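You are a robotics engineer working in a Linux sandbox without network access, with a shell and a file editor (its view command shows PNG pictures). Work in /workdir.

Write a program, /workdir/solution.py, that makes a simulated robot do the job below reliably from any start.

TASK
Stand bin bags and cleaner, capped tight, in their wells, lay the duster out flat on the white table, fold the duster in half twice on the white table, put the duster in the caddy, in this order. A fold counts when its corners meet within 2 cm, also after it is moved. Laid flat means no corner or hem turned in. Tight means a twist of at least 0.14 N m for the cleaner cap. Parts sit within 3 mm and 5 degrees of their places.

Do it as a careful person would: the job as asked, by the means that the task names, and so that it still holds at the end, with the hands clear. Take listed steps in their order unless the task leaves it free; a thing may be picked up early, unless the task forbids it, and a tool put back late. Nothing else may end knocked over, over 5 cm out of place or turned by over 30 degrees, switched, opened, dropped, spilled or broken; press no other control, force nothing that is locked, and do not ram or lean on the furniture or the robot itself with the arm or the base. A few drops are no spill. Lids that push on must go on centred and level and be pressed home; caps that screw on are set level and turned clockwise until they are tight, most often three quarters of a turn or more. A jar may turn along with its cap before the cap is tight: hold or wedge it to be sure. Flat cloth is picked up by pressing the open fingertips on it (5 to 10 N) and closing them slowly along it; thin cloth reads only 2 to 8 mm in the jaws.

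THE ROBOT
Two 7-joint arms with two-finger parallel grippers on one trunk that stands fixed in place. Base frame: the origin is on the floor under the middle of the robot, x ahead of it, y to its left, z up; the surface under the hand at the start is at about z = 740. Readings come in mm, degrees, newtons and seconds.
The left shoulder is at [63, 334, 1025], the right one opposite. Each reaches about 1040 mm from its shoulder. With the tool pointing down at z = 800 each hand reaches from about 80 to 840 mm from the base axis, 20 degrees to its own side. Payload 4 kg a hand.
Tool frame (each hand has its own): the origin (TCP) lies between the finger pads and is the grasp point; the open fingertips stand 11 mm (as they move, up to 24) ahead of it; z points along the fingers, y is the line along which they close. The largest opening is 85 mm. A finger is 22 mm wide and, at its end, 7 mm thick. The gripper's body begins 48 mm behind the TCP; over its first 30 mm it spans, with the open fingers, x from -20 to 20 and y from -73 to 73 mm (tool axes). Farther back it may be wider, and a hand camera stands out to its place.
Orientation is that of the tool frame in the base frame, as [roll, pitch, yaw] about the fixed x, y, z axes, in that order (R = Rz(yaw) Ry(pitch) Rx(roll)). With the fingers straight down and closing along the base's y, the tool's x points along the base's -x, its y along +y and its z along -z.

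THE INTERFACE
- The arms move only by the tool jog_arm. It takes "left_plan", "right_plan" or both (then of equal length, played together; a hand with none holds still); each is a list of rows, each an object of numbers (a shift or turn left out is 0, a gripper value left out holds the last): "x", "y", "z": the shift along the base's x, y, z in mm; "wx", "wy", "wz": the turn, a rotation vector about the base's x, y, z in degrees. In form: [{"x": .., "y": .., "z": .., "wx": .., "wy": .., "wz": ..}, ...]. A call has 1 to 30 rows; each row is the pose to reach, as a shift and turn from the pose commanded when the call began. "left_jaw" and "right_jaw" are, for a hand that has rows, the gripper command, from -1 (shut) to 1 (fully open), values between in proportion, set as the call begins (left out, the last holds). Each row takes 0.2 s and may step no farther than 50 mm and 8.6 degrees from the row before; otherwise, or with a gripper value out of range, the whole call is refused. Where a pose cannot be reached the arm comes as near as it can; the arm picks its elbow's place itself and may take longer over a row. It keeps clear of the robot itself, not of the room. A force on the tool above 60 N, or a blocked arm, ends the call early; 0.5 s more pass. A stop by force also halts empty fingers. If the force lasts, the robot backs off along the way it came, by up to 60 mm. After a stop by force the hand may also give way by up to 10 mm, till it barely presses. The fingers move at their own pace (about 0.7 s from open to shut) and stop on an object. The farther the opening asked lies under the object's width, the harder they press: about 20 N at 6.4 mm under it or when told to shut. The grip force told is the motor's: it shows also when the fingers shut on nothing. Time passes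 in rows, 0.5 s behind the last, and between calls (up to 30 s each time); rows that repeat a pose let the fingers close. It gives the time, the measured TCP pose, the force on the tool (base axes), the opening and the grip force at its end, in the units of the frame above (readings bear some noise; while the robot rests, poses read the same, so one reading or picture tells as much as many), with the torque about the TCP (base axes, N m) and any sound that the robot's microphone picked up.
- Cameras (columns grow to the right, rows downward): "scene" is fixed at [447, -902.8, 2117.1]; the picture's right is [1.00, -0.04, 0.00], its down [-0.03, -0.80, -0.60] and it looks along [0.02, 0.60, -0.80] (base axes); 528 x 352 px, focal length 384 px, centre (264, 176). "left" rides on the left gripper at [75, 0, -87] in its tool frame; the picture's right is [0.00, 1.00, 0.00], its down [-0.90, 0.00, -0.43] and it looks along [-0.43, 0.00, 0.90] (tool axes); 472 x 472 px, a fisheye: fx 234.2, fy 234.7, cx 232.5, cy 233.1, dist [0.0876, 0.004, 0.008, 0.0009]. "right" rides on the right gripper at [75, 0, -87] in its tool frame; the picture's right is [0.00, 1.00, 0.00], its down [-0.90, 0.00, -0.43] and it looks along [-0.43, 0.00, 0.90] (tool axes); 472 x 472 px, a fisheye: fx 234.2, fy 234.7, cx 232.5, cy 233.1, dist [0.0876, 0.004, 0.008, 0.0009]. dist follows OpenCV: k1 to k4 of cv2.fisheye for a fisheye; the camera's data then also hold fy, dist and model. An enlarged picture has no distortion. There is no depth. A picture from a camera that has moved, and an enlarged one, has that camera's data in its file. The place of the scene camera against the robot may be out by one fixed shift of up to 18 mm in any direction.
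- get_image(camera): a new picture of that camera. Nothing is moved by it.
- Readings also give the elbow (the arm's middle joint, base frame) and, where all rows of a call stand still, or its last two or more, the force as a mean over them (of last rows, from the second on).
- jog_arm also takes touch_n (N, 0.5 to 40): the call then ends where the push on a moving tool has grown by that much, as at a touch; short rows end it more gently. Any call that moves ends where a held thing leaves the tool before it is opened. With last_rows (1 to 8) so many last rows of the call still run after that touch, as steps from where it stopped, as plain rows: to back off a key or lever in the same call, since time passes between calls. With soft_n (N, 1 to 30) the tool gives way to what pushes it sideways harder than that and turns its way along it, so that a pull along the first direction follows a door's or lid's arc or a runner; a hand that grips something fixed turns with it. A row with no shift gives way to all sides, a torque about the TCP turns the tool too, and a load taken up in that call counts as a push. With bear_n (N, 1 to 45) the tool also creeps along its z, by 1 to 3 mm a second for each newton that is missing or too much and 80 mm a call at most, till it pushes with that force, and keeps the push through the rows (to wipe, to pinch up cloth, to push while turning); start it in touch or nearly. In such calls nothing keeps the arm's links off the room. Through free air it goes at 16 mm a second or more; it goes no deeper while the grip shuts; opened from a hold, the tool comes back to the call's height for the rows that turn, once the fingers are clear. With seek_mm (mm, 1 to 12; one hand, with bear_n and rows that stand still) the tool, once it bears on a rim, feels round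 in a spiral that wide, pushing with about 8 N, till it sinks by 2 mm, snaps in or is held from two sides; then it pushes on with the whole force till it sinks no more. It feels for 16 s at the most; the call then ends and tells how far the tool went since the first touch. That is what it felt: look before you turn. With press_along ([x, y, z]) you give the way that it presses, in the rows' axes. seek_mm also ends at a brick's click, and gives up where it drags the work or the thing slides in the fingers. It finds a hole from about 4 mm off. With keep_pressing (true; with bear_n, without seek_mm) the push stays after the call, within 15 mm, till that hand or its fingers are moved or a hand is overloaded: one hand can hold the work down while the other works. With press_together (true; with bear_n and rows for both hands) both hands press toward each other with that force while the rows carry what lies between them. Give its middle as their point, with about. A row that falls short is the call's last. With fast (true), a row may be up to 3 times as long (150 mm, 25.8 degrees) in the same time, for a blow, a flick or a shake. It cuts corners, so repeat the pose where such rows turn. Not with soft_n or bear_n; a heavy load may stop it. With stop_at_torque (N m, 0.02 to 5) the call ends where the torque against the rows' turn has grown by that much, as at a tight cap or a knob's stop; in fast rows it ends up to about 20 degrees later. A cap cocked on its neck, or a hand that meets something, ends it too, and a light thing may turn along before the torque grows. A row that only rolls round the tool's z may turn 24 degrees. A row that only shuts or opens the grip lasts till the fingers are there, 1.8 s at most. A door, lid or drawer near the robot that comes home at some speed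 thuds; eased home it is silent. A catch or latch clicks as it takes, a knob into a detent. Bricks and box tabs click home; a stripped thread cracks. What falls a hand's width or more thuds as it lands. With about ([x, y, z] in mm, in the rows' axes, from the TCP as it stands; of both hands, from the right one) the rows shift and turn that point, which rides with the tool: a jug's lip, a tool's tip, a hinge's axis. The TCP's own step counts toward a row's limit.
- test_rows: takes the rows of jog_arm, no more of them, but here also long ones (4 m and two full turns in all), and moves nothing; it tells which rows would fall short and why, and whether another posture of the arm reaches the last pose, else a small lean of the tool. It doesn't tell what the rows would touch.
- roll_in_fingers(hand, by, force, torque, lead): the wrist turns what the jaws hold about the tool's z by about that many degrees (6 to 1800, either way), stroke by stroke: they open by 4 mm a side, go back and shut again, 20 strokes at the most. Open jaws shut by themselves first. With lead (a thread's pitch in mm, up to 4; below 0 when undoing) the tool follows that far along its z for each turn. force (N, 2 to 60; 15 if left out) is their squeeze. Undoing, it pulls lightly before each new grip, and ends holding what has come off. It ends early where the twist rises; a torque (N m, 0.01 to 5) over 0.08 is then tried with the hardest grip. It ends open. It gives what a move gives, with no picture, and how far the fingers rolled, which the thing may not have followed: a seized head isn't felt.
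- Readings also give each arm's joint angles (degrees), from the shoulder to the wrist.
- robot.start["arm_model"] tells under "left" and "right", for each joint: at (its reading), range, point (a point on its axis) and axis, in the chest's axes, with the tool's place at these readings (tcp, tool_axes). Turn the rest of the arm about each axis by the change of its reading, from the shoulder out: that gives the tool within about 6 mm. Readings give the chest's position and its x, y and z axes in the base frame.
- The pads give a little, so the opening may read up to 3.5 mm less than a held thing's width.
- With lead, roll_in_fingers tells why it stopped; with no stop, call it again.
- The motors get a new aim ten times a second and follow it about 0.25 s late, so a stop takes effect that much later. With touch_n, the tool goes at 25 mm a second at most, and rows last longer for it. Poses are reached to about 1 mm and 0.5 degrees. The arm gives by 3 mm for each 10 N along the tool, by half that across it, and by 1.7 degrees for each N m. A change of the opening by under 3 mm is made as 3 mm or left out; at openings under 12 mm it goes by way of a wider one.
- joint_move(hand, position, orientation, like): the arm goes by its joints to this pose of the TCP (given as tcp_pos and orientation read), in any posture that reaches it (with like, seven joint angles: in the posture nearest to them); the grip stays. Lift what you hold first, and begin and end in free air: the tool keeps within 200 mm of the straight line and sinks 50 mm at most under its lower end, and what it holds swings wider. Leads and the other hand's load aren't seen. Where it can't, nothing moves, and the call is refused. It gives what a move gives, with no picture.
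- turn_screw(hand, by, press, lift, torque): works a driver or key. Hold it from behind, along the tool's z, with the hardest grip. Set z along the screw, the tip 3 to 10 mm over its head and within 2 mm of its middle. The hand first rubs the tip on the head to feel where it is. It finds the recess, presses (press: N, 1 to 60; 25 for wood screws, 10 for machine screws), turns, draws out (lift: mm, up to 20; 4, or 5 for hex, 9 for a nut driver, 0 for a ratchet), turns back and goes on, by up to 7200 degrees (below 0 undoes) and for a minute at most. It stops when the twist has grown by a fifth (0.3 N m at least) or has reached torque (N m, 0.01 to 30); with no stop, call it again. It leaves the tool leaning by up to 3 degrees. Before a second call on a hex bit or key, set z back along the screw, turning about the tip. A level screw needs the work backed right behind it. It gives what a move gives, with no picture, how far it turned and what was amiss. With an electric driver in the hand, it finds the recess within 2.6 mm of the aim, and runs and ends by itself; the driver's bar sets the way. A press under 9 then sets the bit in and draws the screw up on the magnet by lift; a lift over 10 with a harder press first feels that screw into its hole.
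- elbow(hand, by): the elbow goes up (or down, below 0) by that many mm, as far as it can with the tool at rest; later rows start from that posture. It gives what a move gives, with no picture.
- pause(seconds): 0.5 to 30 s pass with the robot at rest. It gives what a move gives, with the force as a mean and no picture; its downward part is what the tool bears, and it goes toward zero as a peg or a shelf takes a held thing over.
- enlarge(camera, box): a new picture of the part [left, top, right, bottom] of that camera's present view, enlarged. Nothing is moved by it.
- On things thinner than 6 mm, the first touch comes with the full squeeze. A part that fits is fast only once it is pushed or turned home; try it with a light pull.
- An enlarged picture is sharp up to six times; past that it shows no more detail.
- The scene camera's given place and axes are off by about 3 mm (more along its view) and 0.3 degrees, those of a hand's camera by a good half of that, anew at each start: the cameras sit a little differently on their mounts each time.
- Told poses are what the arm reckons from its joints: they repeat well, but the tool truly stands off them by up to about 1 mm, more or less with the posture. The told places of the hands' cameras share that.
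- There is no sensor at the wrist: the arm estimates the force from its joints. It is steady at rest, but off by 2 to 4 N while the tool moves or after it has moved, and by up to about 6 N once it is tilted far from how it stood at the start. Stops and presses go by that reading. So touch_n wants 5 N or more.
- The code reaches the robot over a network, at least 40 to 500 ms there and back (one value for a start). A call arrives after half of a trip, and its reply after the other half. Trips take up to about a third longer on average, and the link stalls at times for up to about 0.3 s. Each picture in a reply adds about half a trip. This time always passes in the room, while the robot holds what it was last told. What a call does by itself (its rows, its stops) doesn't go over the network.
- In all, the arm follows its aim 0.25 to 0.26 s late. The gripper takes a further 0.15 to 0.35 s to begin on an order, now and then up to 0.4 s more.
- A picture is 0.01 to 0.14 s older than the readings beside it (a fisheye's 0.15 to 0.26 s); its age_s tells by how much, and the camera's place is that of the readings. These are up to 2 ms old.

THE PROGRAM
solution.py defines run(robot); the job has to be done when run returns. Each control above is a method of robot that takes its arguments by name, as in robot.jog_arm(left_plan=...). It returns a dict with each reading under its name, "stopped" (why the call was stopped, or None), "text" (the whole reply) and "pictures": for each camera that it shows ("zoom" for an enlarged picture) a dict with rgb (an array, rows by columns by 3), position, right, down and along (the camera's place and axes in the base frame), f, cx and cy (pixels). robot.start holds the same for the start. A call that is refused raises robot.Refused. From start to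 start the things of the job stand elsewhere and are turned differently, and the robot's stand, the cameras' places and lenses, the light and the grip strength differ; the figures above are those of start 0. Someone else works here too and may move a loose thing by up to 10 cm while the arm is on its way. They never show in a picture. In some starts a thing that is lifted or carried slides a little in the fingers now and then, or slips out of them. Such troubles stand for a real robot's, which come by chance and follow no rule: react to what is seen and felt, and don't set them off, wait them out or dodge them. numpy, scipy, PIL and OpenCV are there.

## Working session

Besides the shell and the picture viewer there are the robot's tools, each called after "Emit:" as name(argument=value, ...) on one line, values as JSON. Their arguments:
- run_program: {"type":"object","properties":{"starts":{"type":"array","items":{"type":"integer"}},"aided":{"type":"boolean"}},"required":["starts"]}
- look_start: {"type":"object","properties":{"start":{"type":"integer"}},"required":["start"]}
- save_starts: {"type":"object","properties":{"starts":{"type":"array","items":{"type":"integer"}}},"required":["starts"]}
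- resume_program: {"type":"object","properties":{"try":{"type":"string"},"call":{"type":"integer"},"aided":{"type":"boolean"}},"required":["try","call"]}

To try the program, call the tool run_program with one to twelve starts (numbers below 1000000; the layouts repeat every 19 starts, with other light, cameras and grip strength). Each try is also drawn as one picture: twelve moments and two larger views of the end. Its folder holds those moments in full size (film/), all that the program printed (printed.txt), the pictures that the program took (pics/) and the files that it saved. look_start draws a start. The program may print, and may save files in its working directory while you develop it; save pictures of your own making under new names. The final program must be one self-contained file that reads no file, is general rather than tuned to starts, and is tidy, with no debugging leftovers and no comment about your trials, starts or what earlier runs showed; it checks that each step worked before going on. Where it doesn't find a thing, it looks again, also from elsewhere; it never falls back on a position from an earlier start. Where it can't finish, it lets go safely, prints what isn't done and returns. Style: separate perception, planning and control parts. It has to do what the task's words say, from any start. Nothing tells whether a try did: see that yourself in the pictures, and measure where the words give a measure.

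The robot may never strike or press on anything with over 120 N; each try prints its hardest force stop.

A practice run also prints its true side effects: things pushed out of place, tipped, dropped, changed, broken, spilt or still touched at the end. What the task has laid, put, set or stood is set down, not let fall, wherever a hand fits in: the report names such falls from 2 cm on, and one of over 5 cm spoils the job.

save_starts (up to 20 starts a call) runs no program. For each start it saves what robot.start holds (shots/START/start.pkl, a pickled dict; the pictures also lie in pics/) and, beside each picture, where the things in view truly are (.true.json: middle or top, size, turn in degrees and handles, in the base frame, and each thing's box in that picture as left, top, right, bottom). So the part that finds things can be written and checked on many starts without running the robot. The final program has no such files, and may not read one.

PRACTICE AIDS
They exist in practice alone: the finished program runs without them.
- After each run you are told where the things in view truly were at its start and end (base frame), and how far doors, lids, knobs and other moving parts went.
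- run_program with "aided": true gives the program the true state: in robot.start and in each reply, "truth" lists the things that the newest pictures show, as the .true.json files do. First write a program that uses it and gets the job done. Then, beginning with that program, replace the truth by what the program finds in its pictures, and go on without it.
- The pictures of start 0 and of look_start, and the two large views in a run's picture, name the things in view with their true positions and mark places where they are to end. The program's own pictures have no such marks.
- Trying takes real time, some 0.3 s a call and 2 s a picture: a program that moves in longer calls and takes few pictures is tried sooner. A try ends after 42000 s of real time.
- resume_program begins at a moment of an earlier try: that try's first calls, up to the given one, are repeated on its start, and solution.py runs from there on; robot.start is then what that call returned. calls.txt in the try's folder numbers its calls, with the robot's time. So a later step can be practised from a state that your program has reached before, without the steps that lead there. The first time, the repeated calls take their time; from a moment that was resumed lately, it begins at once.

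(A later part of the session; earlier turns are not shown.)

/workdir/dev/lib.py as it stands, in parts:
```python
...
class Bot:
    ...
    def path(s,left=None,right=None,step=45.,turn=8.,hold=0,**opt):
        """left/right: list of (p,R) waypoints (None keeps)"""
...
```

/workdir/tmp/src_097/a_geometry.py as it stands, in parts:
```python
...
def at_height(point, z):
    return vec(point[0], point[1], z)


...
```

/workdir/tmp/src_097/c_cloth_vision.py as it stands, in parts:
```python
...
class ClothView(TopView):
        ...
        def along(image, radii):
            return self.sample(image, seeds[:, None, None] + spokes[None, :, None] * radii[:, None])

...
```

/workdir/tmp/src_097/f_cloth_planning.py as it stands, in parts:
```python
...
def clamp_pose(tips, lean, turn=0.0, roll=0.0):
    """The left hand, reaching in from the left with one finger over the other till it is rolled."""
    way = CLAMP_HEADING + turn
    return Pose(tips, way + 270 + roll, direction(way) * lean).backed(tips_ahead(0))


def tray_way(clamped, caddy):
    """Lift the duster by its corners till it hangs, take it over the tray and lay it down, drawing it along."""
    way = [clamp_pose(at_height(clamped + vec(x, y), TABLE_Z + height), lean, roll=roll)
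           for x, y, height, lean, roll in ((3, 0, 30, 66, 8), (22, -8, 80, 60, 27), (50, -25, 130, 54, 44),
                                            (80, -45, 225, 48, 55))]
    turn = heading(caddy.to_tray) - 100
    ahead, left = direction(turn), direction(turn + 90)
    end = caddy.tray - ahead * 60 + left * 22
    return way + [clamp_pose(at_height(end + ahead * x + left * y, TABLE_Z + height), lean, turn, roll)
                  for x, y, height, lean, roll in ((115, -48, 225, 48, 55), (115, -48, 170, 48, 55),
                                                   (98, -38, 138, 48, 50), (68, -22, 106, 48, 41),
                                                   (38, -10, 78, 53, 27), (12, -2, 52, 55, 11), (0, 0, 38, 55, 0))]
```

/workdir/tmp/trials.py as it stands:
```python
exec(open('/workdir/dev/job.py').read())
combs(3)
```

```bash
cd /workdir && python3 - <<'E'
import sys
sys.path.insert(0,'dev'); from ed import sub
sub('f_cloth_planning.py','''    """Lift the duster by its corners till it hangs, take it over the tray and lay it down, drawing it along."""''',
'''    """Lift the duster by its corners till it hangs, and draw it into the tray over the far wall, which smooths it."""''')
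sub('f_cloth_planning.py','''    end = caddy.tray - ahead * 60 + left * 22
    return way + [clamp_pose(at_height(end + ahead * x + left * y, TABLE_Z + height), lean, turn, roll)
                  for x, y, height, lean, roll in ((115, -48, 225, 48, 55), (115, -48, 170, 48, 55),
                                                   (98, -38, 138, 48, 50), (68, -22, 106, 48, 41),
                                                   (38, -10, 78, 53, 27), (12, -2, 52, 55, 11), (0, 0, 38, 55, 0))]''',
'''    end = caddy.tray - ahead * 68 + left * 14
    return way + [clamp_pose(at_height(end + ahead * x + left * y, TABLE_Z + height), lean, turn, roll)
                  for x, y, height, lean, roll in ((208, -30, 225, 48, 55), (208, -30, 170, 48, 55),
                                                   (172, -27, 128, 50, 50), (118, -21, 100, 52, 41),
                                                   (60, -13, 82, 53, 29), (14, -4, 52, 55, 11), (0, 0, 38, 55, 0))]''')
E
ls runs/106_start1606/ | head -30; ls runs/106_start1606/pics | head -5; head -20 runs/106_start1606/log.txt; cat dev/build.sh dev/stub.sh; ls dev
```

```text
calls.txt
film
film.png
k223_look.pkl
k249_look.pkl
k279_look.pkl
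k306_look.pkl
k334_look.pkl
k344_look.pkl
k368_look.pkl
k393_look.pkl
k412_look.pkl
k420_look.pkl
k449_look.pkl
k481_look.pkl
k513_look.pkl
k544_look.pkl
k571_look.pkl
k600_look.pkl
k627_look.pkl
k649_look.pkl
k674_look.pkl
k693_look.pkl
k701_look.pkl
k730_look.pkl
k757_look.pkl
k785_look.pkl
k807_look.pkl
k832_look.pkl
k851_look.pkl
000_left.json
000_left.png
000_right.json
000_right.png
000_scene.json
    c1 t=7.2 joint_move hand=left |l n=0 p=[399.7,540.2,1049.9] f=[-1.1,-0.8,1.2] tz=0.15 o=85.2 g=0.0 j=[-37,13,-6,91,1,76,11] # [[290,342,756],[389,195,745],[408,231,793],[471,434,743]] open=0.33 top=800
    c2 t=16.3 joint_move hand=right |r n=0 p=[430.0,-399.7,1050.2] f=[-1.5,0.2,-2.0] tz=-0.18 o=85.2 g=0.0 j=[-17,10,-7,94,1,75,10] # [[290,342,756],[389,195,745],[408,231,793],[471,434,743]] open=0.33 top=800
    c3 t=18.4 jog_arm  |l n=7 p=[429.8,299.0,1049.9] f=[-1.0,0.8,1.1] tz=0.18 o=85.2 g=0.0 j=[-12,10,-20,95,4,75,-9] # [[290,342,756],[389,195,745],[408,231,793],[471,434,743]] open=0.33 top=800
    c5 t=21.4 jog_arm  |l n=6 p=[401.0,540.7,1050.4] f=[-1.0,-0.3,0.4] tz=0.15 o=85.2 g=0.0 j=[-35,13,-3,90,1,77,11] # [[290,342,756],[389,195,745],[408,231,793],[471,434,743]] open=0.33 top=800
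    c6 t=23.6 jog_arm right_jaw=1.0 |r n=7 p=[413.0,-240.2,987.7] f=[-1.7,1.5,-1.6] tz=-0.12 o=85.2 g=0.0 j=[2,12,-15,105,4,64,-18] # [[290,342,756],[389,195,745],[408,231,793],[471,434,743]] open=0.33 top=800
    c9 t=26.2 jog_arm right_jaw=1.0 |r n=6 p=[395.0,-369.9,988.6] f=[-0.3,0.7,-2.2] tz=-0.03 o=85.2 g=0.1 j=[-14,8,-8,109,1,63,6] # [[290,342,756],[389,195,745],[408,231,793],[471,434,743]] open=0.33 top=800
    c12 t=30.8 jog_arm right_jaw=1.0 |r n=16 p=[414.5,-404.0,872.9] f=[0.6,1.6,-2.1] tz=-0.07 o=85.2 g=0.0 j=[-9,21,3,117,-1,42,-77] # [[290,342,756],[389,195,745],[408,231,793],[471,434,743]] open=0.33 top=800
    c14 t=37.3 jog_arm right_jaw=1.0 |r n=27 p=[402.7,-555.9,872.9] f=[2.1,0.7,-1.9] tz=-0.12 o=85.2 g=0.0 j=[-47,28,-19,108,12,46,101] # [[290,342,756],[389,195,745],[408,231,793],[471,434,743]] open=0.33 top=800
    c16 t=41.2 jog_arm right_jaw=1.0 |r n=14 p=[292.9,-460.0,972.6] f=[0.4,1.2,-0.7] tz=-0.27 o=85.2 g=0.2 j=[-42,0,-12,121,0,58,29] # [[290,342,756],[389,195,745],[408,231,793],[471,434,743]] open=0.33 top=800
    c19 t=43.9 jog_arm right_jaw=1.0 |r n=7 p=[293.1,-289.1,973.6] f=[0.0,2.1,-0.8] tz=-0.33 o=85.2 g=0.0 j=[-25,-4,-31,124,-3,59,-5] # [[290,342,756],[389,195,745],[408,231,793],[471,434,743]] open=0.33 top=800
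    c22 t=46.7 jog_arm right_jaw=1.0 |r n=7 p=[292.5,-120.0,973.0] f=[-0.7,1.1,-1.0] tz=-0.28 o=85.2 g=0.1 j=[0,10,-48,114,9,60,-52] # [[290,342,756],[389,195,745],[408,231,793],[471,434,743]] open=0.33 top=800
    c25 t=49.6 jog_arm right_jaw=1.0 |r n=7 p=[293.2,49.8,972.7] f=[0.4,0.7,-2.0] tz=0.01 o=85.2 g=0.1 j=[29,29,-44,91,21,68,-78] # [[290,342,756],[389,195,745],[408,231,793],[471,434,743]] open=0.33 top=800
    c28 t=54.4 jog_arm right_jaw=1.0 |r n=12 p=[246.0,-327.2,947.9] f=[1.0,2.4,-2.4] tz=-0.08 o=85.2 g=0.1 j=[-20,-10,-17,135,-3,55,5] # [[290,342,756],[389,195,745],[408,231,793],[471,434,743]] open=0.33 top=800
    c30 t=57.2 jog_arm right_jaw=1.0 |r n=6 p=[210.2,-453.4,968.4] f=[-0.3,2.6,-1.6] tz=-0.19 o=85.2 g=0.1 j=[-30,-11,9,131,2,59,37] # [[290,342,756],[389,195,745],[408,231,793],[471,434,743]] open=0.33 top=800
    c32 t=60.5 jog_arm right_jaw=1.0 |r n=7 p=[227.2,-389.0,864.2] f=[-1.4,0.6,-1.9] tz=-0.12 o=85.2 g=0.0 j=[-22,11,-3,139,1,42,18] # [[290,342,756],[389,195,745],[408,231,793],[471,434,743]] open=0.33 top=800
[33 t=60 r=48] Done: find the things.
    c34 t=63.0 jog_arm right_jaw=1.0 |r n=7 p=[246.6,-327.6,947.6] f=[1.2,1.6,1.1] tz=-0.1 o=85.2 g=0.1 j=[-15,-10,-13,135,-2,54,4] # [[290,342,756],[389,195,745],[408,231,793],[471,434,743]] open=0.33 top=800
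    c36 t=65.3 jog_arm right_jaw=0.46 |r n=6 p=[322.4,-327.8,895.3] f=[0.7,1.1,-0.6] tz=-0.13 o=62.0 g=0.0 j=[-13,8,-14,131,3,41,-3] # [[290,342,756],[389,195,745],[408,231,793],[471,434,743]] open=0.33 top=800
    c37 t=66.2 jog_arm  |r n=1 p=[321.9,-327.9,894.4] f=[3.2,1.9,-0.3] tz=-0.15 o=62.4 g=0.1 j=[-12,8,-14,131,3,41,-4] # [[290,342,756],[389,195,745],[408,231,793],[471,434,743]] open=0.33 top=800
    c38 t=67.0 jog_arm  |r n=1 p=[321.9,-328.3,895.3] f=[0.6,1.9,0.6] tz=-0.11 o=62.4 g=0.1 j=[-12,8,-14,131,3,41,-4] # [[290,342,756],[389,195,745],[408,231,793],[471,434,743]] open=0.33 top=800
cd /workdir; cat src/*.py > solution.py; python3 -m pyflakes solution.py 2>/dev/null; python3 -c "import solution"; wc -l solution.py
cd /workdir; printf "import sys; sys.path.insert(0,'/workdir/dev')\nfrom exp6 import run\n" > solution.py
__pycache__
batch.sh
batch2.py
build.sh
calib.py
common.py
devrig.py
dropsum.sh
ed.py
evo.py
exp1.py
exp2.py
exp3.py
exp4.py
exp5.py
exp6.py
flips.py
flips2.py
gates.py
head.py
heights.py
job.py
last.sh
lastn.sh
lib.py
looks.py
mont.py
packs.py
par.py
pinches.py
policy.py
sheet.py
stereo.py
stub.sh
trays.py
viz.py
```

```bash
cd /workdir && cut -c1-220 runs/106_start1599/log.txt | head -80; cat dev/gates.py
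```

```text
    c1 t=7.5 joint_move hand=left |l n=0 p=[400.1,540.3,1050.1] f=[1.0,-0.7,-0.9] tz=-0.07 o=85.2 g=0.1 j=[-36,13,-5,91,1,76,11] # [[269,266,758],[385,249,749],[390,304,790],[366,487,743]] open=0.32 top=801
    c2 t=14.8 joint_move hand=right |r n=0 p=[430.1,-399.8,1049.9] f=[-0.2,1.9,-0.8] tz=-0.1 o=85.2 g=0.0 j=[-18,10,-8,94,2,75,9] # [[269,266,758],[385,249,749],[390,304,790],[366,487,743]] open=0.32 top=801
    c3 t=16.8 jog_arm  |l n=7 p=[429.6,299.3,1050.0] f=[-0.5,1.1,0.9] tz=0.01 o=85.2 g=0.0 j=[-11,10,-19,96,4,75,-8] # [[269,266,758],[385,249,749],[390,304,790],[366,487,743]] open=0.32 top=801
    c5 t=19.4 jog_arm  |l n=6 p=[400.7,539.6,1050.1] f=[-0.3,-1.6,-0.8] tz=-0.07 o=85.2 g=0.1 j=[-36,13,-6,90,1,77,10] # [[269,266,758],[385,249,749],[390,304,790],[366,487,743]] open=0.32 top=801
    c6 t=21.4 jog_arm right_jaw=1.0 |r n=7 p=[412.8,-257.9,988.4] f=[0.1,1.0,-1.1] tz=-0.12 o=85.2 g=0.0 j=[-2,11,-16,106,3,63,-15] # [[269,266,758],[385,249,749],[390,304,790],[366,487,743]] open=0.32 top=801
    c9 t=25.4 jog_arm right_jaw=1.0 |r n=16 p=[413.1,-308.0,873.0] f=[-0.2,0.4,0.4] tz=0.05 o=85.2 g=0.0 j=[4,20,1,118,-1,41,-93] # [[269,266,758],[385,249,749],[390,304,790],[366,487,743]] open=0.32 top=801
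    c11 t=31.5 jog_arm right_jaw=1.0 |r n=27 p=[401.3,-454.0,873.0] f=[-0.2,1.5,-0.6] tz=-0.04 o=85.2 g=0.1 j=[-34,23,-17,116,10,42,91] # [[269,266,758],[385,249,749],[390,304,790],[366,487,743]] open=0.32 top=801
    c13 t=35.3 jog_arm right_jaw=1.0 |r n=15 p=[293.2,-478.2,972.2] f=[-0.9,0.9,-0.5] tz=0.01 o=85.2 g=0.1 j=[-38,1,-6,120,0,59,33] # [[269,266,758],[385,249,749],[390,304,790],[366,487,743]] open=0.32 top=801
    c16 t=37.4 jog_arm right_jaw=1.0 |r n=7 p=[292.7,-308.0,973.2] f=[0.3,0.1,-0.3] tz=0.02 o=85.2 g=0.0 j=[-22,-4,-24,125,-2,60,-2] # [[269,266,758],[385,249,749],[390,304,790],[366,487,743]] open=0.32 top=801
    c19 t=39.6 jog_arm right_jaw=1.0 |r n=7 p=[293.7,-138.1,973.1] f=[0.0,-0.2,-1.0] tz=-0.03 o=85.2 g=0.1 j=[-3,8,-46,115,6,59,-46] # [[269,266,758],[385,249,749],[390,304,790],[366,487,743]] open=0.32 top=801
    c22 t=41.7 jog_arm right_jaw=1.0 |r n=7 p=[292.4,32.3,973.0] f=[-0.4,1.0,-1.5] tz=0.03 o=85.2 g=0.1 j=[28,27,-43,94,20,67,-76] # [[269,266,758],[385,249,749],[390,304,790],[366,487,743]] open=0.32 top=801
    c25 t=44.8 jog_arm right_jaw=1.0 |r n=7 p=[224.3,-105.7,948.1] f=[1.5,0.3,1.5] tz=0.07 o=85.2 g=0.0 j=[9,7,-48,122,6,54,-61] # [[269,266,758],[385,249,749],[390,304,790],[366,487,743]] open=0.32 top=801
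    c27 t=48.6 jog_arm right_jaw=1.0 |r n=12 p=[231.5,-491.7,968.1] f=[-2.2,0.3,0.2] tz=-0.07 o=85.2 g=0.1 j=[-18,-5,24,127,2,58,40] # [[269,266,758],[385,249,749],[390,304,790],[366,487,743]] open=0.32 top=801
    c29 t=52.2 jog_arm right_jaw=1.0 |r n=12 p=[210.6,-219.1,859.1] f=[-0.1,1.3,0.1] tz=0.06 o=85.2 g=0.0 j=[13,14,-27,137,9,41,-48] # [[269,266,758],[385,249,749],[390,304,790],[366,487,743]] open=0.32 top=801
[30 t=52 r=42] Done: find the things.
    c31 t=54.6 jog_arm right_jaw=1.0 |r n=8 p=[225.5,-105.0,947.9] f=[-1.2,2.1,-0.8] tz=-0.09 o=85.2 g=0.0 j=[19,6,-36,122,4,53,-58] # [[269,266,758],[385,249,749],[390,304,790],[366,487,743]] open=0.32 top=801
    c33 t=57.3 jog_arm right_jaw=0.46 |r n=10 p=[300.4,-104.2,895.3] f=[-0.5,2.0,-0.3] tz=0.06 o=62.4 g=0.1 j=[14,20,-37,120,16,46,-16] # [[269,266,758],[385,249,749],[390,304,790],[366,487,743]] open=0.32 top=801
    c34 t=58.1 jog_arm  |r n=1 p=[301.6,-104.3,895.5] f=[0.3,1.2,-1.2] tz=0.04 o=62.0 g=0.1 j=[13,19,-37,120,16,45,-15] # [[269,266,758],[385,249,749],[390,304,790],[366,487,743]] open=0.32 top=801
    c35 t=58.8 jog_arm  |r n=1 p=[301.6,-105.1,894.3] f=[-0.5,1.2,0.3] tz=-0.01 o=62.0 g=0.1 j=[14,20,-37,120,16,46,-16] # [[269,266,758],[385,249,749],[390,304,790],[366,487,743]] open=0.32 top=801
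    c36 t=59.6 jog_arm  |r n=1 p=[300.7,-103.3,895.8] f=[-0.9,1.2,0.1] tz=0.01 o=62.4 g=0.1 j=[14,20,-37,119,16,46,-16] # [[269,266,758],[385,249,749],[390,304,790],[366,487,743]] open=0.32 top=801
    c37 t=62.4 jog_arm touch_n=10 |r n=2 p=[300.8,-104.3,836.9] f=[0.3,1.6,0.5] tz=-0.05 o=62.0 g=0.1 j=[19,27,-31,124,23,35,-21] # [[269,266,758],[385,249,749],[390,304,790],[366,487,743]] open=0.32 top=801
    c38 t=64.2 jog_arm right_jaw=-1.0 |r n=3 p=[300.5,-104.0,837.1] f=[0.0,1.3,0.2] tz=-0.03 o=36.0 g=30.1 j=[19,26,-31,124,23,35,-21] # [[269,266,758],[385,249,749],[390,304,790],[366,487,743]] open=0.32 top=801
    c39 t=68.9 jog_arm  |r n=21 p=[412.5,-308.8,902.7] f=[1.6,2.0,-1.0] tz=-0.03 o=35.6 g=30.3 j=[3,17,-1,116,0,47,-94] # [[269,266,758],[385,249,749],[390,304,790],[366,487,743]] open=0.32 top=801
    c41 t=70.9 jog_arm  |r n=6 p=[415.5,-381.7,897.7] f=[-1.0,0.6,-0.3] tz=0.01 o=35.6 g=30.4 j=[-7,18,2,115,-1,46,-81] # [[269,266,758],[385,249,749],[390,304,790],[366,487,743]] open=0.32 top=801
    c42 t=71.6 jog_arm  |r n=1 p=[415.6,-381.7,897.5] f=[-1.0,0.5,-0.3] tz=0.02 o=35.6 g=30.2 j=[-7,18,2,115,-1,46,-81] # [[269,266,758],[385,249,749],[390,304,790],[366,487,743]] open=0.32 top=801
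    c43 t=72.4 jog_arm  |r n=1 p=[414.0,-382.2,896.3] f=[-0.4,0.0,-0.5] tz=0.02 o=35.6 g=30.2 j=[-7,18,2,116,-1,46,-81] # [[269,266,758],[385,249,749],[390,304,790],[366,487,743]] open=0.32 top=801
    c44 t=73.1 jog_arm  |r n=1 p=[415.3,-382.4,896.9] f=[-0.5,0.9,-0.7] tz=0.04 o=35.6 g=30.4 j=[-7,18,2,116,-1,46,-81] # [[269,266,758],[385,249,749],[390,304,790],[366,487,743]] open=0.32 top=801
    c45 t=77.3 jog_arm touch_n=7 |r n=18 p=[415.9,-382.3,843.1] f=[-0.8,1.5,0.6] tz=-0.03 o=35.6 g=30.3 j=[-7,25,2,119,-2,36,-80] # [[269,266,758],[385,249,749],[390,304,790],[366,487,743]] open=0.32 top=801
    c46 t=78.4 jog_arm bear_n=6 |r n=3 p=[415.7,-382.0,841.4] f=[-1.7,2.6,3.4] tz=-0.03 o=35.6 g=30.1 j=[-7,25,2,120,-2,36,-80] # [[269,266,758],[385,249,749],[390,304,790],[366,487,743]] open=0.32 top=801
    c47 t=79.8 jog_arm right_jaw=0.36 |r n=2 p=[415.5,-382.1,839.3] f=[-0.7,1.5,0.7] tz=-0.01 o=57.6 g=0.1 j=[-7,25,2,120,-2,35,-80] # [[269,266,758],[385,249,749],[390,304,790],[366,487,743]] open=0.32 top=801
    c48 t=81.5 jog_arm  |r n=5 p=[415.3,-382.6,960.5] f=[-0.5,-0.2,0.8] tz=-0.05 o=57.6 g=0.0 j=[-6,13,3,109,-1,58,-81] # [[269,266,758],[385,249,749],[390,304,790],[366,487,743]] open=0.32 top=801
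    c49 t=85.6 jog_arm right_jaw=1.0 |r n=15 p=[340.9,-382.0,951.8] f=[-0.4,1.5,0.4] tz=0.0 o=85.2 g=0.1 j=[-16,4,-5,121,0,54,10] # [[269,266,758],[385,249,749],[390,304,790],[366,487,743]] open=0.32 top=801
    c51 t=87.5 jog_arm right_jaw=1.0 |r n=6 p=[393.9,-270.2,987.3] f=[-0.6,1.7,-1.6] tz=-0.11 o=85.2 g=0.1 j=[-2,9,-14,109,2,63,-12] # [[269,266,758],[385,249,749],[390,304,790],[366,487,743]] open=0.32 top=801
[53 t=88 r=70] Done: stand the bin bags in their well.
    c54 t=90.5 jog_arm right_jaw=1.0 |r n=10 p=[229.8,-490.3,968.5] f=[0.7,0.2,-0.3] tz=-0.08 o=85.2 g=0.1 j=[-28,-5,14,127,2,58,42] # [[269,266,758],[385,249,749],[390,304,790],[366,487,743]] open=0.32 top=801
    c56 t=93.0 jog_arm right_jaw=0.79 |r n=7 p=[306.7,-489.5,915.3] f=[0.4,-0.4,0.3] tz=-0.09 o=76.4 g=0.0 j=[-24,9,10,125,-2,46,5] # [[269,266,758],[385,249,749],[390,304,790],[366,487,743]] open=0.32 top=801
    c57 t=93.8 jog_arm  |r n=1 p=[305.5,-490.2,915.2] f=[0.2,0.3,-1.2] tz=-0.1 o=76.4 g=0.0 j=[-25,8,10,125,-2,46,6] # [[269,266,758],[385,249,749],[390,304,790],[366,487,743]] open=0.32 top=801
    c58 t=94.6 jog_arm  |r n=1 p=[305.4,-489.0,914.3] f=[-0.4,1.0,-0.7] tz=-0.05 o=76.4 g=0.0 j=[-25,9,10,125,-2,46,6] # [[269,266,758],[385,249,749],[390,304,790],[366,487,743]] open=0.32 top=801
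    c59 t=95.3 jog_arm  |r n=1 p=[306.4,-490.0,915.5] f=[-1.3,2.1,-0.7] tz=-0.02 o=76.4 g=0.1 j=[-24,9,10,124,-2,47,6] # [[269,266,758],[385,249,749],[390,304,790],[366,487,743]] open=0.32 top=801
    c60 t=98.8 jog_arm touch_n=10 |r n=2 p=[305.5,-489.8,841.7] f=[1.3,0.1,0.8] tz=-0.02 o=76.4 g=0.1 j=[-28,19,6,131,-4,30,8] # [[269,266,758],[385,249,749],[390,304,790],[366,487,743]] open=0.32 top=801
    c61 t=100.5 jog_arm right_jaw=-1.0 |r n=3 p=[305.5,-489.7,842.1] f=[1.7,-0.3,0.4] tz=0.0 o=48.4 g=29.8 j=[-28,19,6,131,-4,30,8] # [[269,266,758],[385,249,749],[390,304,790],[366,487,743]] open=0.32 top=801
    c62 t=101.8 jog_arm  |r n=21 p=[317.6,-430.9,906.2] f=[-0.8,0.9,-1.6] tz=-0.12 o=8.1 g=1.8 j=[-17,8,5,128,-1,44,-8] !! stopped in row 5 (right hand): the held thing left the tool; the commanded pose is now the measur
    c63 t=103.2 jog_arm right_jaw=-0.57 |r n=2 p=[317.7,-430.8,906.0] f=[-0.6,0.6,-1.1] tz=-0.07 o=17.6 g=0.2 j=[-17,8,5,128,-1,44,-8] # [[269,266,758],[385,249,749],[390,304,790],[366,487,743]] open=0.32 top=801
[63 t=103 r=80] Trouble: the cleaner bottle is not between the fingers.
    c64 t=104.2 jog_arm  |r n=2 p=[317.2,-430.4,960.5] f=[-0.3,1.3,-0.9] tz=-0.02 o=17.9 g=0.1 j=[-16,2,5,122,0,56,-9] # [[269,266,758],[385,249,749],[390,304,790],[366,487,743]] open=0.32 top=801
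    c65 t=107.1 jog_arm right_jaw=1.0 |r n=7 p=[293.4,-478.7,972.9] f=[-0.1,1.1,-0.2] tz=-0.03 o=85.2 g=0.1 j=[-22,1,10,120,0,59,33] # [[269,266,758],[385,249,749],[390,304,790],[366,487,743]] open=0.32 top=801
    c68 t=109.2 jog_arm right_jaw=1.0 |r n=7 p=[292.4,-307.5,973.2] f=[0.8,1.2,-0.1] tz=-0.01 o=85.2 g=0.1 j=[-6,-5,-10,126,-1,59,-4] # [[269,266,758],[385,249,749],[390,304,790],[366,487,743]] open=0.32 top=801
    c71 t=111.3 jog_arm right_jaw=1.0 |r n=7 p=[293.4,-137.5,972.7] f=[0.2,-0.1,-1.4] tz=-0.02 o=85.2 g=0.0 j=[12,6,-29,116,3,59,-42] # [[269,266,758],[385,249,749],[390,304,790],[366,487,743]] open=0.32 top=801
    c74 t=113.5 jog_arm right_jaw=1.0 |r n=7 p=[293.1,31.8,972.8] f=[1.5,0.8,-1.6] tz=-0.13 o=85.2 g=0.1 j=[36,24,-31,94,13,66,-70] # [[269,266,758],[385,249,749],[390,304,790],[366,487,743]] open=0.32 top=801
    c77 t=116.7 jog_arm right_jaw=1.0 |r n=10 p=[200.8,-231.3,968.2] f=[0.4,0.8,-0.3] tz=-0.05 o=85.2 g=0.1 j=[12,-14,-17,133,-5,61,-26] # [[269,266,758],[385,249,749],[390,304,790],[366,487,743]] open=0.32 top=801
    c79 t=119.0 jog_arm right_jaw=0.79 |r n=7 p=[273.2,-232.1,915.3] f=[0.6,1.6,-0.3] tz=0.0 o=76.0 g=0.1 j=[14,2,-10,133,0,46,6] # [[269,266,758],[385,249,749],[390,304,790],[366,487,743]] open=0.32 top=801
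    c80 t=119.7 jog_arm  |r n=1 p=[274.3,-231.8,915.5] f=[-0.8,0.9,0.2] tz=0.0 o=76.0 g=0.1 j=[15,2,-10,133,1,46,5] # [[269,266,758],[385,249,749],[390,304,790],[366,487,743]] open=0.32 top=801
    c81 t=120.5 jog_arm  |r n=1 p=[274.5,-232.0,914.2] f=[-0.4,0.9,1.1] tz=-0.01 o=76.0 g=0.1 j=[15,2,-10,133,1,45,4] # [[269,266,758],[385,249,749],[390,304,790],[366,487,743]] open=0.32 top=801
    c82 t=121.2 jog_arm  |r n=1 p=[273.0,-232.1,915.5] f=[-1.2,1.0,0.0] tz=0.04 o=76.0 g=0.0 j=[14,1,-10,133,0,45,5] # [[269,266,758],[385,249,749],[390,304,790],[366,487,743]] open=0.32 top=801
    c83 t=124.7 jog_arm touch_n=10 |r n=2 p=[273.8,-231.2,841.9] f=[1.3,1.4,0.8] tz=-0.04 o=76.0 g=0.0 j=[17,16,-9,138,5,30,1] # [[269,266,758],[385,249,749],[390,304,790],[366,487,743]] open=0.32 top=801
    c84 t=126.9 jog_arm right_jaw=-1.0 |r n=3 p=[273.8,-231.5,842.1] f=[2.2,1.8,1.2] tz=0.0 o=0.0 g=25.4 j=[17,16,-9,138,5,30,0] # [[269,266,758],[385,249,749],[390,304,790],[366,487,743]] open=0.32 top=801
    c85 t=128.6 jog_arm right_jaw=0.74 |r n=2 p=[273.8,-231.5,842.1] f=[2.2,1.8,1.2] tz=0.0 o=74.8 g=0.2 j=[17,16,-9,138,5,30,0] # [[269,266,758],[385,249,749],[390,304,790],[366,487,743]] open=0.32 top=801
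[85 t=129 r=104] Trouble: the fingers did not close on the cleaner bottle.
    c86 t=130.0 jog_arm  |r n=4 p=[273.8,-231.7,959.2] f=[0.5,0.8,-0.5] tz=-0.1 o=74.8 g=0.2 j=[14,-1,-10,125,0,59,6] # [[269,266,758],[385,249,749],[390,304,790],[366,487,743]] open=0.32 top=801
    c87 t=132.3 jog_arm right_jaw=1.0 |r n=7 p=[199.3,-232.1,968.0] f=[1.8,1.5,0.3] tz=-0.06 o=85.2 g=0.1 j=[13,-14,-16,133,-5,61,-26] # [[269,266,758],[385,249,749],[390,304,790],[366,487,743]] open=0.32 top=801
    c89 t=134.8 jog_arm right_jaw=0.79 |r n=7 p=[273.1,-231.9,915.3] f=[0.3,0.1,-1.0] tz=0.02 o=76.4 g=0.0 j=[16,2,-9,133,1,46,5] # [[269,266,758],[385,249,749],[390,304,790],[366,487,743]] open=0.32 top=801
    c90 t=135.6 jog_arm  |r n=1 p=[274.1,-232.8,915.5] f=[0.5,0.2,-0.5] tz=0.04 o=76.4 g=0.0 j=[15,2,-9,133,1,46,5] # [[269,266,758],[385,249,749],[390,304,790],[366,487,743]] open=0.32 top=801
    c91 t=136.3 jog_arm  |r n=1 p=[273.2,-232.1,914.4] f=[-0.3,1.1,-0.7] tz=-0.01 o=76.4 g=0.0 j=[15,2,-9,133,0,45,5] # [[269,266,758],[385,249,749],[390,304,790],[366,487,743]] open=0.32 top=801
    c92 t=137.1 jog_arm  |r n=1 p=[273.1,-231.8,915.7] f=[-0.7,-0.2,-1.9] tz=-0.05 o=76.4 g=0.1 j=[15,2,-9,133,0,46,6] # [[269,266,758],[385,249,749],[390,304,790],[366,487,743]] open=0.32 top=801
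    c93 t=140.6 jog_arm touch_n=10 |r n=2 p=[273.2,-232.2,840.9] f=[1.0,1.2,-0.3] tz=0.01 o=76.4 g=0.0 j=[18,16,-8,138,4,30,0] # [[269,266,758],[385,249,749],[390,304,790],[366,487,743]] open=0.32 top=801
    c94 t=142.7 jog_arm right_jaw=-1.0 |r n=3 p=[273.2,-232.2,840.9] f=[1.1,1.3,-0.3] tz=0.01 o=0.0 g=23.4 j=[18,16,-8,138,4,30,0] # [[269,266,758],[385,249,749],[390,304,790],[366,487,743]] open=0.32 top=801
    c95 t=144.5 jog_arm right_jaw=0.74 |r n=2 p=[273.2,-232.2,841.0] f=[1.1,1.3,-0.4] tz=0.02 o=74.0 g=0.1 j=[18,16,-8,138,4,30,0] # [[269,266,758],[385,249,749],[390,304,790],[366,487,743]] open=0.32 top=801
[95 t=144 r=117] Trouble: the fingers did not close on the cleaner bottle.
    c96 t=145.8 jog_arm  |r n=4 p=[274.1,-232.1,960.7] f=[-0.4,0.1,0.1] tz=0.0 o=74.0 g=0.1 j=[15,-1,-9,125,0,59,6] # [[269,266,758],[385,249,749],[390,304,790],[366,487,743]] open=0.32 top=801
    c97 t=148.0 jog_arm right_jaw=1.0 |r n=7 p=[198.1,-232.4,967.4] f=[1.5,1.2,-0.9] tz=-0.07 o=84.8 g=0.1 j=[14,-15,-15,134,-5,61,-26] # [[269,266,758],[385,249,749],[390,304,790],[366,487,743]] open=0.32 top=801
    c99 t=150.5 jog_arm right_jaw=0.79 |r n=7 p=[273.0,-232.8,915.8] f=[-0.5,0.6,0.1] tz=-0.16 o=76.0 g=0.0 j=[16,2,-8,133,1,45,5] # [[269,266,758],[385,249,749],[390,304,790],[366,487,743]] open=0.32 top=801
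    c100 t=151.2 jog_arm  |r n=1 p=[273.0,-232.7,914.9] f=[-0.3,0.2,0.8] tz=-0.07 o=76.0 g=0.0 j=[16,2,-8,133,1,45,5] # [[269,266,758],[385,249,749],[390,304,790],[366,487,743]] open=0.32 top=801
    c101 t=152.0 jog_arm  |r n=1 p=[272.1,-232.2,915.0] f=[1.0,0.1,-0.6] tz=0.01 o=76.0 g=0.2 j=[16,2,-8,133,0,45,6] # [[269,266,758],[385,249,749],[390,304,790],[366,487,743]] open=0.32 top=801
    c102 t=152.7 jog_arm  |r n=1 p=[273.1,-232.9,914.7] f=[0.0,0.1,-0.5] tz=-0.02 o=76.0 g=0.1 j=[16,2,-8,133,0,45,6] # [[269,266,758],[385,249,749],[390,304,790],[366,487,743]] open=0.32 top=801
    c103 t=156.2 jog_arm touch_n=10 |r n=2 p=[272.0,-232.4,842.1] f=[0.0,-0.4,-0.6] tz=-0.08 o=76.0 g=0.1 j=[19,15,-8,138,5,30,0] # [[269,266,758],[385,249,749],[390,304,790],[366,487,743]] open=0.32 top=801
    c104 t=158.3 jog_arm right_jaw=-1.0 |r n=3 p=[272.2,-232.6,842.3] f=[0.8,0.8,-1.1] tz=-0.04 o=0.0 g=25.4 j=[18,15,-8,138,4,30,1] # [[269,266,758],[385,249,749],[390,304,790],[366,487,743]] open=0.32 top=801
    c105 t=160.5 jog_arm right_jaw=0.74 |r n=2 p=[272.2,-232.6,842.3] f=[0.9,0.9,-1.2] tz=-0.03 o=74.4 g=0.0 j=[18,15,-8,138,4,30,1] # [[269,266,758],[385,249,749],[390,304,790],[366,487,743]] open=0.32 top=801
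[105 t=160 r=130] Trouble: the fingers did not close on the cleaner bottle.
    c106 t=162.0 jog_arm  |r n=4 p=[272.2,-232.4,959.6] f=[-0.1,0.5,-0.8] tz=-0.03 o=74.4 g=0.0 j=[16,-1,-9,125,0,59,5] # [[269,266,758],[385,249,749],[390,304,790],[366,487,743]] open=0.32 top=801
    c107 t=164.2 jog_arm right_jaw=1.0 |r n=7 p=[198.8,-232.9,968.1] f=[0.7,1.4,-0.6] tz=-0.03 o=85.2 g=0.1 j=[15,-15,-15,134,-4,61,-27] # [[269,266,758],[385,249,749],[390,304,790],[366,487,743]] open=0.32 top=801
import sys,glob,re,json,numpy as np,math
d3=lambda C:max(np.linalg.norm(a-b) for a in C for b in C)
d2=lambda C:d3(C[:,:2])
def order(C):
    m=C[:,:2].mean(0); a=[math.degrees(math.atan2(*(c[:2]-m)[::-1])) for c in C]
    return [int(np.argmin([abs((x-t+180)%360-180) for x in a])) for t in (135,-135,-45,45)]
rows=[]
for d in sorted(glob.glob('/workdir/runs/*/log.txt')):
    b=int(d.split('/')[3][:3])
    if b<int(sys.argv[1]): continue
    ids=None; rec=None
    for l in open(d):
        m=re.search(r'# (\[\[.*?\]\]).*top=(\d+)',l)
        if m: C=np.array(json.loads(m.group(1)),float)
        if 'FLAT' in l:
            o=order(C); ids=[o[1],o[2],o[3],o[0]]; rec=dict(run=d.split('/')[3],par=ids[3]%2,two=[],four=[],tray=[],est={}); rows.append(rec)
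        if ids and '] inspect' in l:
            four='spread' in l; tray=four and C[:,1].mean()<-20
            rec['tray' if tray else 'four' if four else 'two'].append(C[ids].copy())
        m=re.search(r"corners (?:lie|meet within) about (\d+) mm (?:apart )?(after the first|after the second|in the caddy)",l)
        if m and rec: rec['est'][m.group(2).split()[-1]]=int(m.group(1))
for r in rows:
    if r['four']:
        two=[round(max(np.linalg.norm((C[0]-C[1])[:2]),np.linalg.norm((C[2]-C[3])[:2]))) for C in r['two']]
        print(r['run'],'p',r['par'],'two',r['est'].get('first'),two,'| four',r['est'].get('second'),[round(d2(C)) for C in r['four']],'| tray',r['est'].get('caddy'),[round(d2(C)) for C in r['tray']],'3D',[round(d3(C)) for C in r['four']+r['tray']])
```

```bash
cd /workdir && ls runs/106_start1599/pics | tr '\n' ' ' | head -c 3000; echo; sed -n 76,110p runs/106_start1599/calls.txt | cut -c1-150; cat dev/sheet.py; cat dev/common.py dev/lib.py | head -120
```

```text
000_left.json 000_left.png 000_right.json 000_right.png 000_scene.json 000_scene.png 006_left.json 006_left.png 010_right.json 010_right.png 011_zoom.json 011_zoom.png 013_zoom.json 013_zoom.png 016_zoom.json 016_zoom.png 018_zoom.json 018_zoom.png 019_zoom.json 019_zoom.png 022_zoom.json 022_zoom.png 023_zoom.json 023_zoom.png 025_zoom.json 025_zoom.png 026_zoom.json 026_zoom.png 028_zoom.json 028_zoom.png 029_zoom.json 029_zoom.png 032_zoom.json 032_zoom.png 034_zoom.json 034_zoom.png 037_zoom.json 037_zoom.png 039_zoom.json 039_zoom.png 050_zoom.json 050_zoom.png 062_zoom.json 062_zoom.png 064_right.json 064_right.png 065_zoom.json 065_zoom.png 067_zoom.json 067_zoom.png 081_zoom.json 081_zoom.png 082_zoom.json 082_zoom.png 084_zoom.json 084_zoom.png 085_zoom.json 085_zoom.png 088_zoom.json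 088_zoom.png 089_zoom.json 089_zoom.png 091_zoom.json 091_zoom.png 092_zoom.json 092_zoom.png 094_zoom.json 094_zoom.png 106_zoom.json 106_zoom.png 118_zoom.json 118_zoom.png 130_zoom.json 130_zoom.png 142_zoom.json 142_zoom.png 151_zoom.json 151_zoom.png 162_zoom.json 162_zoom.png 
76 113.6 s enlarge
77 116.7 s jog_arm
78 116.7 s enlarge
79 119.0 s jog_arm
80 119.7 s jog_arm
81 120.5 s jog_arm
82 121.2 s jog_arm
83 124.7 s jog_arm
84 126.9 s jog_arm
85 128.6 s jog_arm
86 130.0 s jog_arm
87 132.3 s jog_arm
88 132.4 s enlarge
89 134.8 s jog_arm
90 135.6 s jog_arm
91 136.3 s jog_arm
92 137.1 s jog_arm
93 140.6 s jog_arm
94 142.7 s jog_arm
95 144.5 s jog_arm
96 145.8 s jog_arm
97 148.0 s jog_arm
98 148.0 s enlarge
99 150.5 s jog_arm
100 151.2 s jog_arm
101 152.0 s jog_arm
102 152.7 s jog_arm
103 156.2 s jog_arm
104 158.3 s jog_arm
105 160.5 s jog_arm
106 162.0 s jog_arm
107 164.2 s jog_arm
108 164.2 s enlarge
109 166.7 s jog_arm
110 167.4 s jog_arm
import sys,glob
sys.path.insert(0,'/workdir/dev')
from viz import *
out,cols,w=sys.argv[1],int(sys.argv[2]),int(sys.argv[3]); ims=[]
for f in sys.argv[4:]:
    im=cv2.imread(f); s=w/im.shape[1]; im=cv2.resize(im,None,fx=s,fy=s,interpolation=cv2.INTER_AREA if s<1 else cv2.INTER_CUBIC)
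    cv2.putText(im,f.split('/')[-2][:3]+' '+os.path.basename(f)[1:-4],(3,im.shape[0]-5),0,0.45,(0,0,255),1); ims.append(im)
cv2.imwrite(out,grid(ims,cols))
rig=Rig(spy)
def looked(a,v):
    save('look',v); return f'area {v.area/DUSTER_SIDE**2:.2f} runs {[round(run_length(r)) for r in v.hem_runs()]} corners {len(v.corners)}'
trace(ClothHands,'look',looked)
trace(ClothHands,'pinch',lambda a,r:{h:(p.pin.round().tolist(),round(heading(p.inward)),round(p.yaw),p.stack.layers,rig.opening(h)) for h,p in a[0].items()})
trace(ClothHands,'carry'); trace(ClothHands,'release')
trace(Folding,'_spread',lambda a,r:f'span {a[0].span:.0f} side {a[0].side} turn {a[0].turn:.0f}'); trace(Folding,'_trail')
def snap(name,cam='scene',box=None):
    p=spy.enlarge(camera=cam,box=box)['pictures']['zoom'] if box else spy.get_image(camera=cam)['pictures'][cam]
    spy.show(name,np.ascontiguousarray(p['rgb'][...,::-1]))
def scene_zoom(name,point,half=45):
    c=Camera(spy.get_image(camera='scene')['pictures']['scene']); u,v=c.project(point)
    snap(name,'scene',[int(u-half),int(v-half),int(u+half),int(v+half)])
def ridge_pair(ends,inward,stack,tilt=0):
    P={}
    for h in HANDS:
        out=unit(ends[h]-ends[other(h)]); y=heading(out)+180; e=easy_yaw(h,ends[h])
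        P[h]=Pinch(h,ends[h],inward,e+wrap(y-e),stack,-tilt*np.sign(out@left_of(inward)),True)
    return P
def drape(P,trail,mid,stops):
    c=np.mean([p.pin for p in P.values()],axis=0)
    W={h:[tips_pose(h,at_height(p.pin+(mid-c)*k+trail*a,TABLE_Z+z),p.yaw,left_of(p.inward)*p.tilt+trail*l) for k,a,z,l in stops] for h,p in P.items()}
    spy.say('leans',{h:[w.lean.round().tolist() for w in W[h]] for h in W}); return W
def slip_off(opening=30):
    rig.stay(HANDS,2,opening=opening); spy.say('opened',spy.duster())
    rig.insist({h:rig.pose(h).backed(45) for h in HANDS},step=12); spy.say('backed',spy.duster())
    rig.insist({h:rig.pose(h).shifted(z=80) for h in HANDS})
def iron(P,trail,low,opening=30,first=10,last=22,force=6):
    T={h:rig.pose(h).backed(-24).point for h in P}
    rig.stay(HANDS,2,opening=opening)
    rig.insist({h:rig.pose(h).shifted(*(-trail*22),26) for h in HANDS},step=12); spy.say('backed',spy.duster())
    Q=lambda h,a,z: tips_pose(h,at_height(T[h][:2]-trail*a,TABLE_Z+z),P[h].yaw,left_of(P[h].inward)*P[h].tilt)
    rig.insist({h:[rig.pose(h).shifted(z=30),Q(h,first,low+50)] for h in HANDS},opening=0)
    rig.move({h:[Q(h,first,low+26),Q(h,(first+2*last)/3,low+10),Q(h,last,low)] for h in HANDS},step=8); spy.say('down',spy.duster())
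    rig.bear(HANDS,force); spy.say('pressed',[rig.point(h)[2]-24-TABLE_Z for h in HANDS],spy.duster()); snap('pressed','left')
    rig.insist({h:[rig.pose(h).shifted(z=20),rig.pose(h).shifted(z=80)] for h in HANDS},step=[10,40]); spy.say('ironed',spy.duster())
def drape2(P,mid,stops,turn):
    """stops: (share of shift and turn, x ahead of mid, z, lean)"""
    c=np.mean([p.pin for p in P.values()],axis=0); W={}
    for h,p in P.items():
        W[h]=[]
        for k,a,z,l in stops:
            R=turn_matrix([0,0,turn*k])[:2,:2]; out=unit(R@(p.pin-c))
            pose=tips_pose(h,at_height(c+(mid-c)*k+R@(p.pin-c)+vec(a,0),TABLE_Z+z),p.yaw+turn*k,-out*abs(p.tilt))
            ax=turn_matrix([0,-l,0])@pose.axes
            tips=pose.backed(-24).point
            W[h].append(Pose.from_axes(tips-24*ax[:,2],ax,pose.yaw))
    spy.say('leans',{h:[(w.lean.round().tolist(),round(strain(h,w))) for w in W[h]] for h in W}); return W
def quiet_drape(P,trail,mid,stops):
    c=np.mean([p.pin for p in P.values()],axis=0)
    return {h:[tips_pose(h,at_height(p.pin+(mid-c)*k+trail*a,TABLE_Z+z),p.yaw,left_of(p.inward)*p.tilt+trail*l) for k,a,z,l in stops] for h,p in P.items()}
def stackup(trail):
    """corners sorted by height: (along trail, across, z) from the mean"""
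    C=truth(); C=C[np.argsort(C[:,2])]; m=C.mean(0)
    return [(round((c-m)[:2]@trail),round((c-m)[:2]@left_of(trail)),round(c[2]-740)) for c in C],spread(C)
def variant(options):
    """each run takes the next option"""
    import fcntl
    with open('/workdir/tmp/counter','r+') as f:
        fcntl.flock(f,fcntl.LOCK_EX); n=int(f.read() or 0); f.seek(0); f.write(str(n+1)); f.truncate()
    o=options[n%len(options)]; spy.say('VARIANT',o); return o
def layers(ids,ax=(0,1)):
    """offsets (x,y) of the corners ids from the first one, heights, spread"""
    C=truth()[ids]; return ' '.join(f'({c[0]-C[0,0]:.0f},{c[1]-C[0,1]:.0f},z{c[2]-740:.0f})' for c in C)+f' spread {spread(C)} top {spy.thing("duster")["top_z"]-740:.0f} c1 {C[0,:2].round()}'
def strip_ids():
    """bottom-left, top-left, top-right, bottom-right of a strip whose first fold was a ridge fold (start 1)"""
    return
def side_look(name,point,hand='left',yaw=270,dist=150,half=60):
    pose=Pose(at_height(point,TABLE_Z+90)-vec(*direction(yaw+180),0)*dist,yaw,direction(yaw+180)*35)
    rig.travel(hand,pose,900,opening=85,hold=1); c=rig.close_up(hand,at_height(point,TABLE_Z+10),half)
    if c: spy.show(name,np.ascontiguousarray(np.clip(c.rgb,0,255).astype(np.uint8)[...,::-1]))
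def stack_views(name,corner,floor=TABLE_Z):
    """pictures of the open corner from -x, from the diagonal, from +y and from above"""
    cams=[]; t=at_height(corner,floor+10)
    hands.rest('right')
    for az,yaw,el,h in ((175,270,36,150),(135,225,40,170),(90,180,40,170),(135,225,80,230)):
        cam=at_height(t[:2]+direction(az)*h/math.tan(math.radians(el)),t[2]+h)
        pose=Pose(t,yaw,-direction(az)*(15 if el<60 else 0)); pose=replace(pose,point=cam-pose.axes@CAMERA_ON_TOOL)
        rig.travel('left',pose,880,opening=85,hold=2); c=rig.close_up('left',t,48)
        if c: cams.append(c)
    spy.keep(name,[camd(c) for c in cams])
    ims=[]
    for c in cams:
        im=np.ascontiguousarray(np.clip(c.rgb*1.2,0,255).astype(np.uint8)[...,::-1])
        for p in c.project(truth()): cv2.circle(im,tuple(int(a) for a in p),2,(0,0,255),-1)
        ims.append(cv2.resize(im,None,fx=330/im.shape[0],fy=330/im.shape[0]))
    spy.show(name,np.hstack(ims))
def fold_pinch(view,stack=FOURFOLD):
    outline=view.outline(); middle=(outline.min(0)+outline.max(0))/2
    fold=outline[(np.abs(outline[:,0]-middle[0])<40)&(outline[:,1]<middle[1])]
    slope,y=np.polyfit(fold[:,0]-middle[0],fold[:,1],1)
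    return Pinch.on_edge('right',vec(middle[0],y),unit(vec(-slope,1)),stack=stack)
def tidy(lean,end_lean=15,drag=60,lift=65,stack=FOURFOLD,drop=8):
    v=hands.look(z=TABLE_Z+14,distance=300); p=fold_pinch(v,stack)
    hands.hover({'right':p}); hands.pinch({'right':p},force=8); spy.say('  pinched',layers(ids))
    yaw=p.yaw+wrap(90-heading(p.inward)); T=vec(0,1)
    way=[tips_pose('right',at_height(p.pin+T*a,TABLE_Z+z),yaw,T*l) for a,z,l in ((10,lift,0),(-drag*0.3,lift,lean),(-drag*0.7,45,lean),(-drag,26,lean),(-drag-10,20,end_lean))]
    hands.carry({'right':way[:4]},step=[20,20,15,15]); spy.say('  dragged',layers(ids))
    hands.carry({'right':way[4:]},step=15); spy.say('  laid',layers(ids))
    hands.centre=p.pin+T*(20-drag)
    hands.release({'right':-T},replace(FOURFOLD,drop=drop),60,force=7); spy.say('TIDY',lean,layers(ids))
def feed(pin,way,opening,delta,force=5,drop=-3,hand='left',layers_=4):
    st=Stack(layers_,opening-8,drop,opening-delta)
    p=Pinch(hand,pin,way,yaw_closing_along(hand,pin,way),st)
    hands.hover({hand:p}); rig.move({hand:p.start.shifted(z=10)},step=20); rig.bear([hand],force); spy.say('  pressed',layers(ids),rig.point(hand),rig.force(hand))
    for k in (0.5,1):
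        w=opening-delta*k; hands._slide({hand:p},w,w,force); spy.say('  slid',layers(ids),rig.opening(hand))
    snap('fed',hand)
    rig.move({hand:rig.pose(hand).shifted(z=20)},step=8); rig.insist({hand:rig.pose(hand).shifted(z=60)},step=20); rig.stay([hand],5)
    spy.say('FED',layers(ids))
def arch(p,goal,shares,lean=10,height=85):
    start=at_height(p.pin,p.stack.top); W=[]
    for s in shares:
        g=s/2+(1-math.cos(math.pi*s))/4
        W.append(tips_pose(p.hand,start+(goal-start)*g+vec(0,0,height*math.sin(math.pi*s)),p.yaw,p.inward*lean+left_of(p.inward)*p.tilt))
    return W
def flip1(c,skew=12,stack=SINGLE,inset=22,lean=10,over=0,rel=None):
    """far corners onto near ones; c = near-right, far-right, far-left, near-left"""
    left=unit(c[3]+c[2]-c[0]-c[1]); back=left_of(left)
    ends={'left':c[2]-left*inset+back*stack.bite,'right':c[1]+left*inset+back*stack.bite}
```

```bash
cd /workdir && python3 dev/sheet.py tmp/s.png 4 380 runs/106_start1599/pics/{081,082,084,085,088,094,034,006}_*.png runs/106_start1606/pics/006_left.png; cat dev/exp6.py | head -80; cat runs/106_start1599/printed.txt | tail -20
```

```text
from devrig import *
S=load_src(); globals().update({k:v for k,v in S.__dict__.items() if not k.startswith('__')})
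TRIALS=open('/workdir/tmp/trials.py').read()
def camd(c):
    return dict(rgb=np.clip(c.rgb,0,255).astype(np.uint8),position=c.position,right=c.axes[0],down=c.axes[1],along=c.axes[2],f=c.focal[0],fy=c.focal[1],cx=c.centre[0],cy=c.centre[1],dist=c.dist,model='fisheye' if c.dist is not None else 'pin')
def order(C):
    m=C[:,:2].mean(0); a=[wrap(heading(c[:2]-m)) for c in C]
    return [int(np.argmin([abs(wrap(x-t)) for x in a])) for t in (135,-135,-45,45)]  # near-left, near-right, far-right, far-left
def run(robot):
    spy=Spy(robot); S.print=spy.say
    def truth():
        d=spy.thing('duster'); return np.array(d['own_corners']) if d else np.zeros((4,3))
    def spread(C): return round(max(norm(a[:2]-b[:2]) for a in C for b in C))
    init=S.ClothView.__init__
    def spied(self,cameras,centre,half,z,step):
        init(self,cameras,centre,half,z,step); self.args=(cameras,centre,half,z,step)
    S.ClothView.__init__=spied
    def save(name,v,corners=True):
        c,*r=v.args; spy.keep(name,([camd(x) for x in c],*r))
        im=draw(v,v.corners if corners else (),truth() if spy.thing('duster') else (),gain=1.2); cv2.putText(im,f'{spy.no} c{spy.n} {name}',(4,14),0,0.5,(0,255,255),1); spy.show(name,im)
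    def trace(cls,name,show=None):
        f=getattr(cls,name)
        def g(self,*a,**k):
            try: r=f(self,*a,**k)
            except S.Trouble as e:
                spy.say(name,'RAISED',e); raise
            spy.say(name,show(a,r) if show else spy.duster()); return r
        setattr(cls,name,g)
    try:
        exec(TRIALS,{**globals(),**locals()})
    except Exception: spy.say(traceback.format_exc())
```

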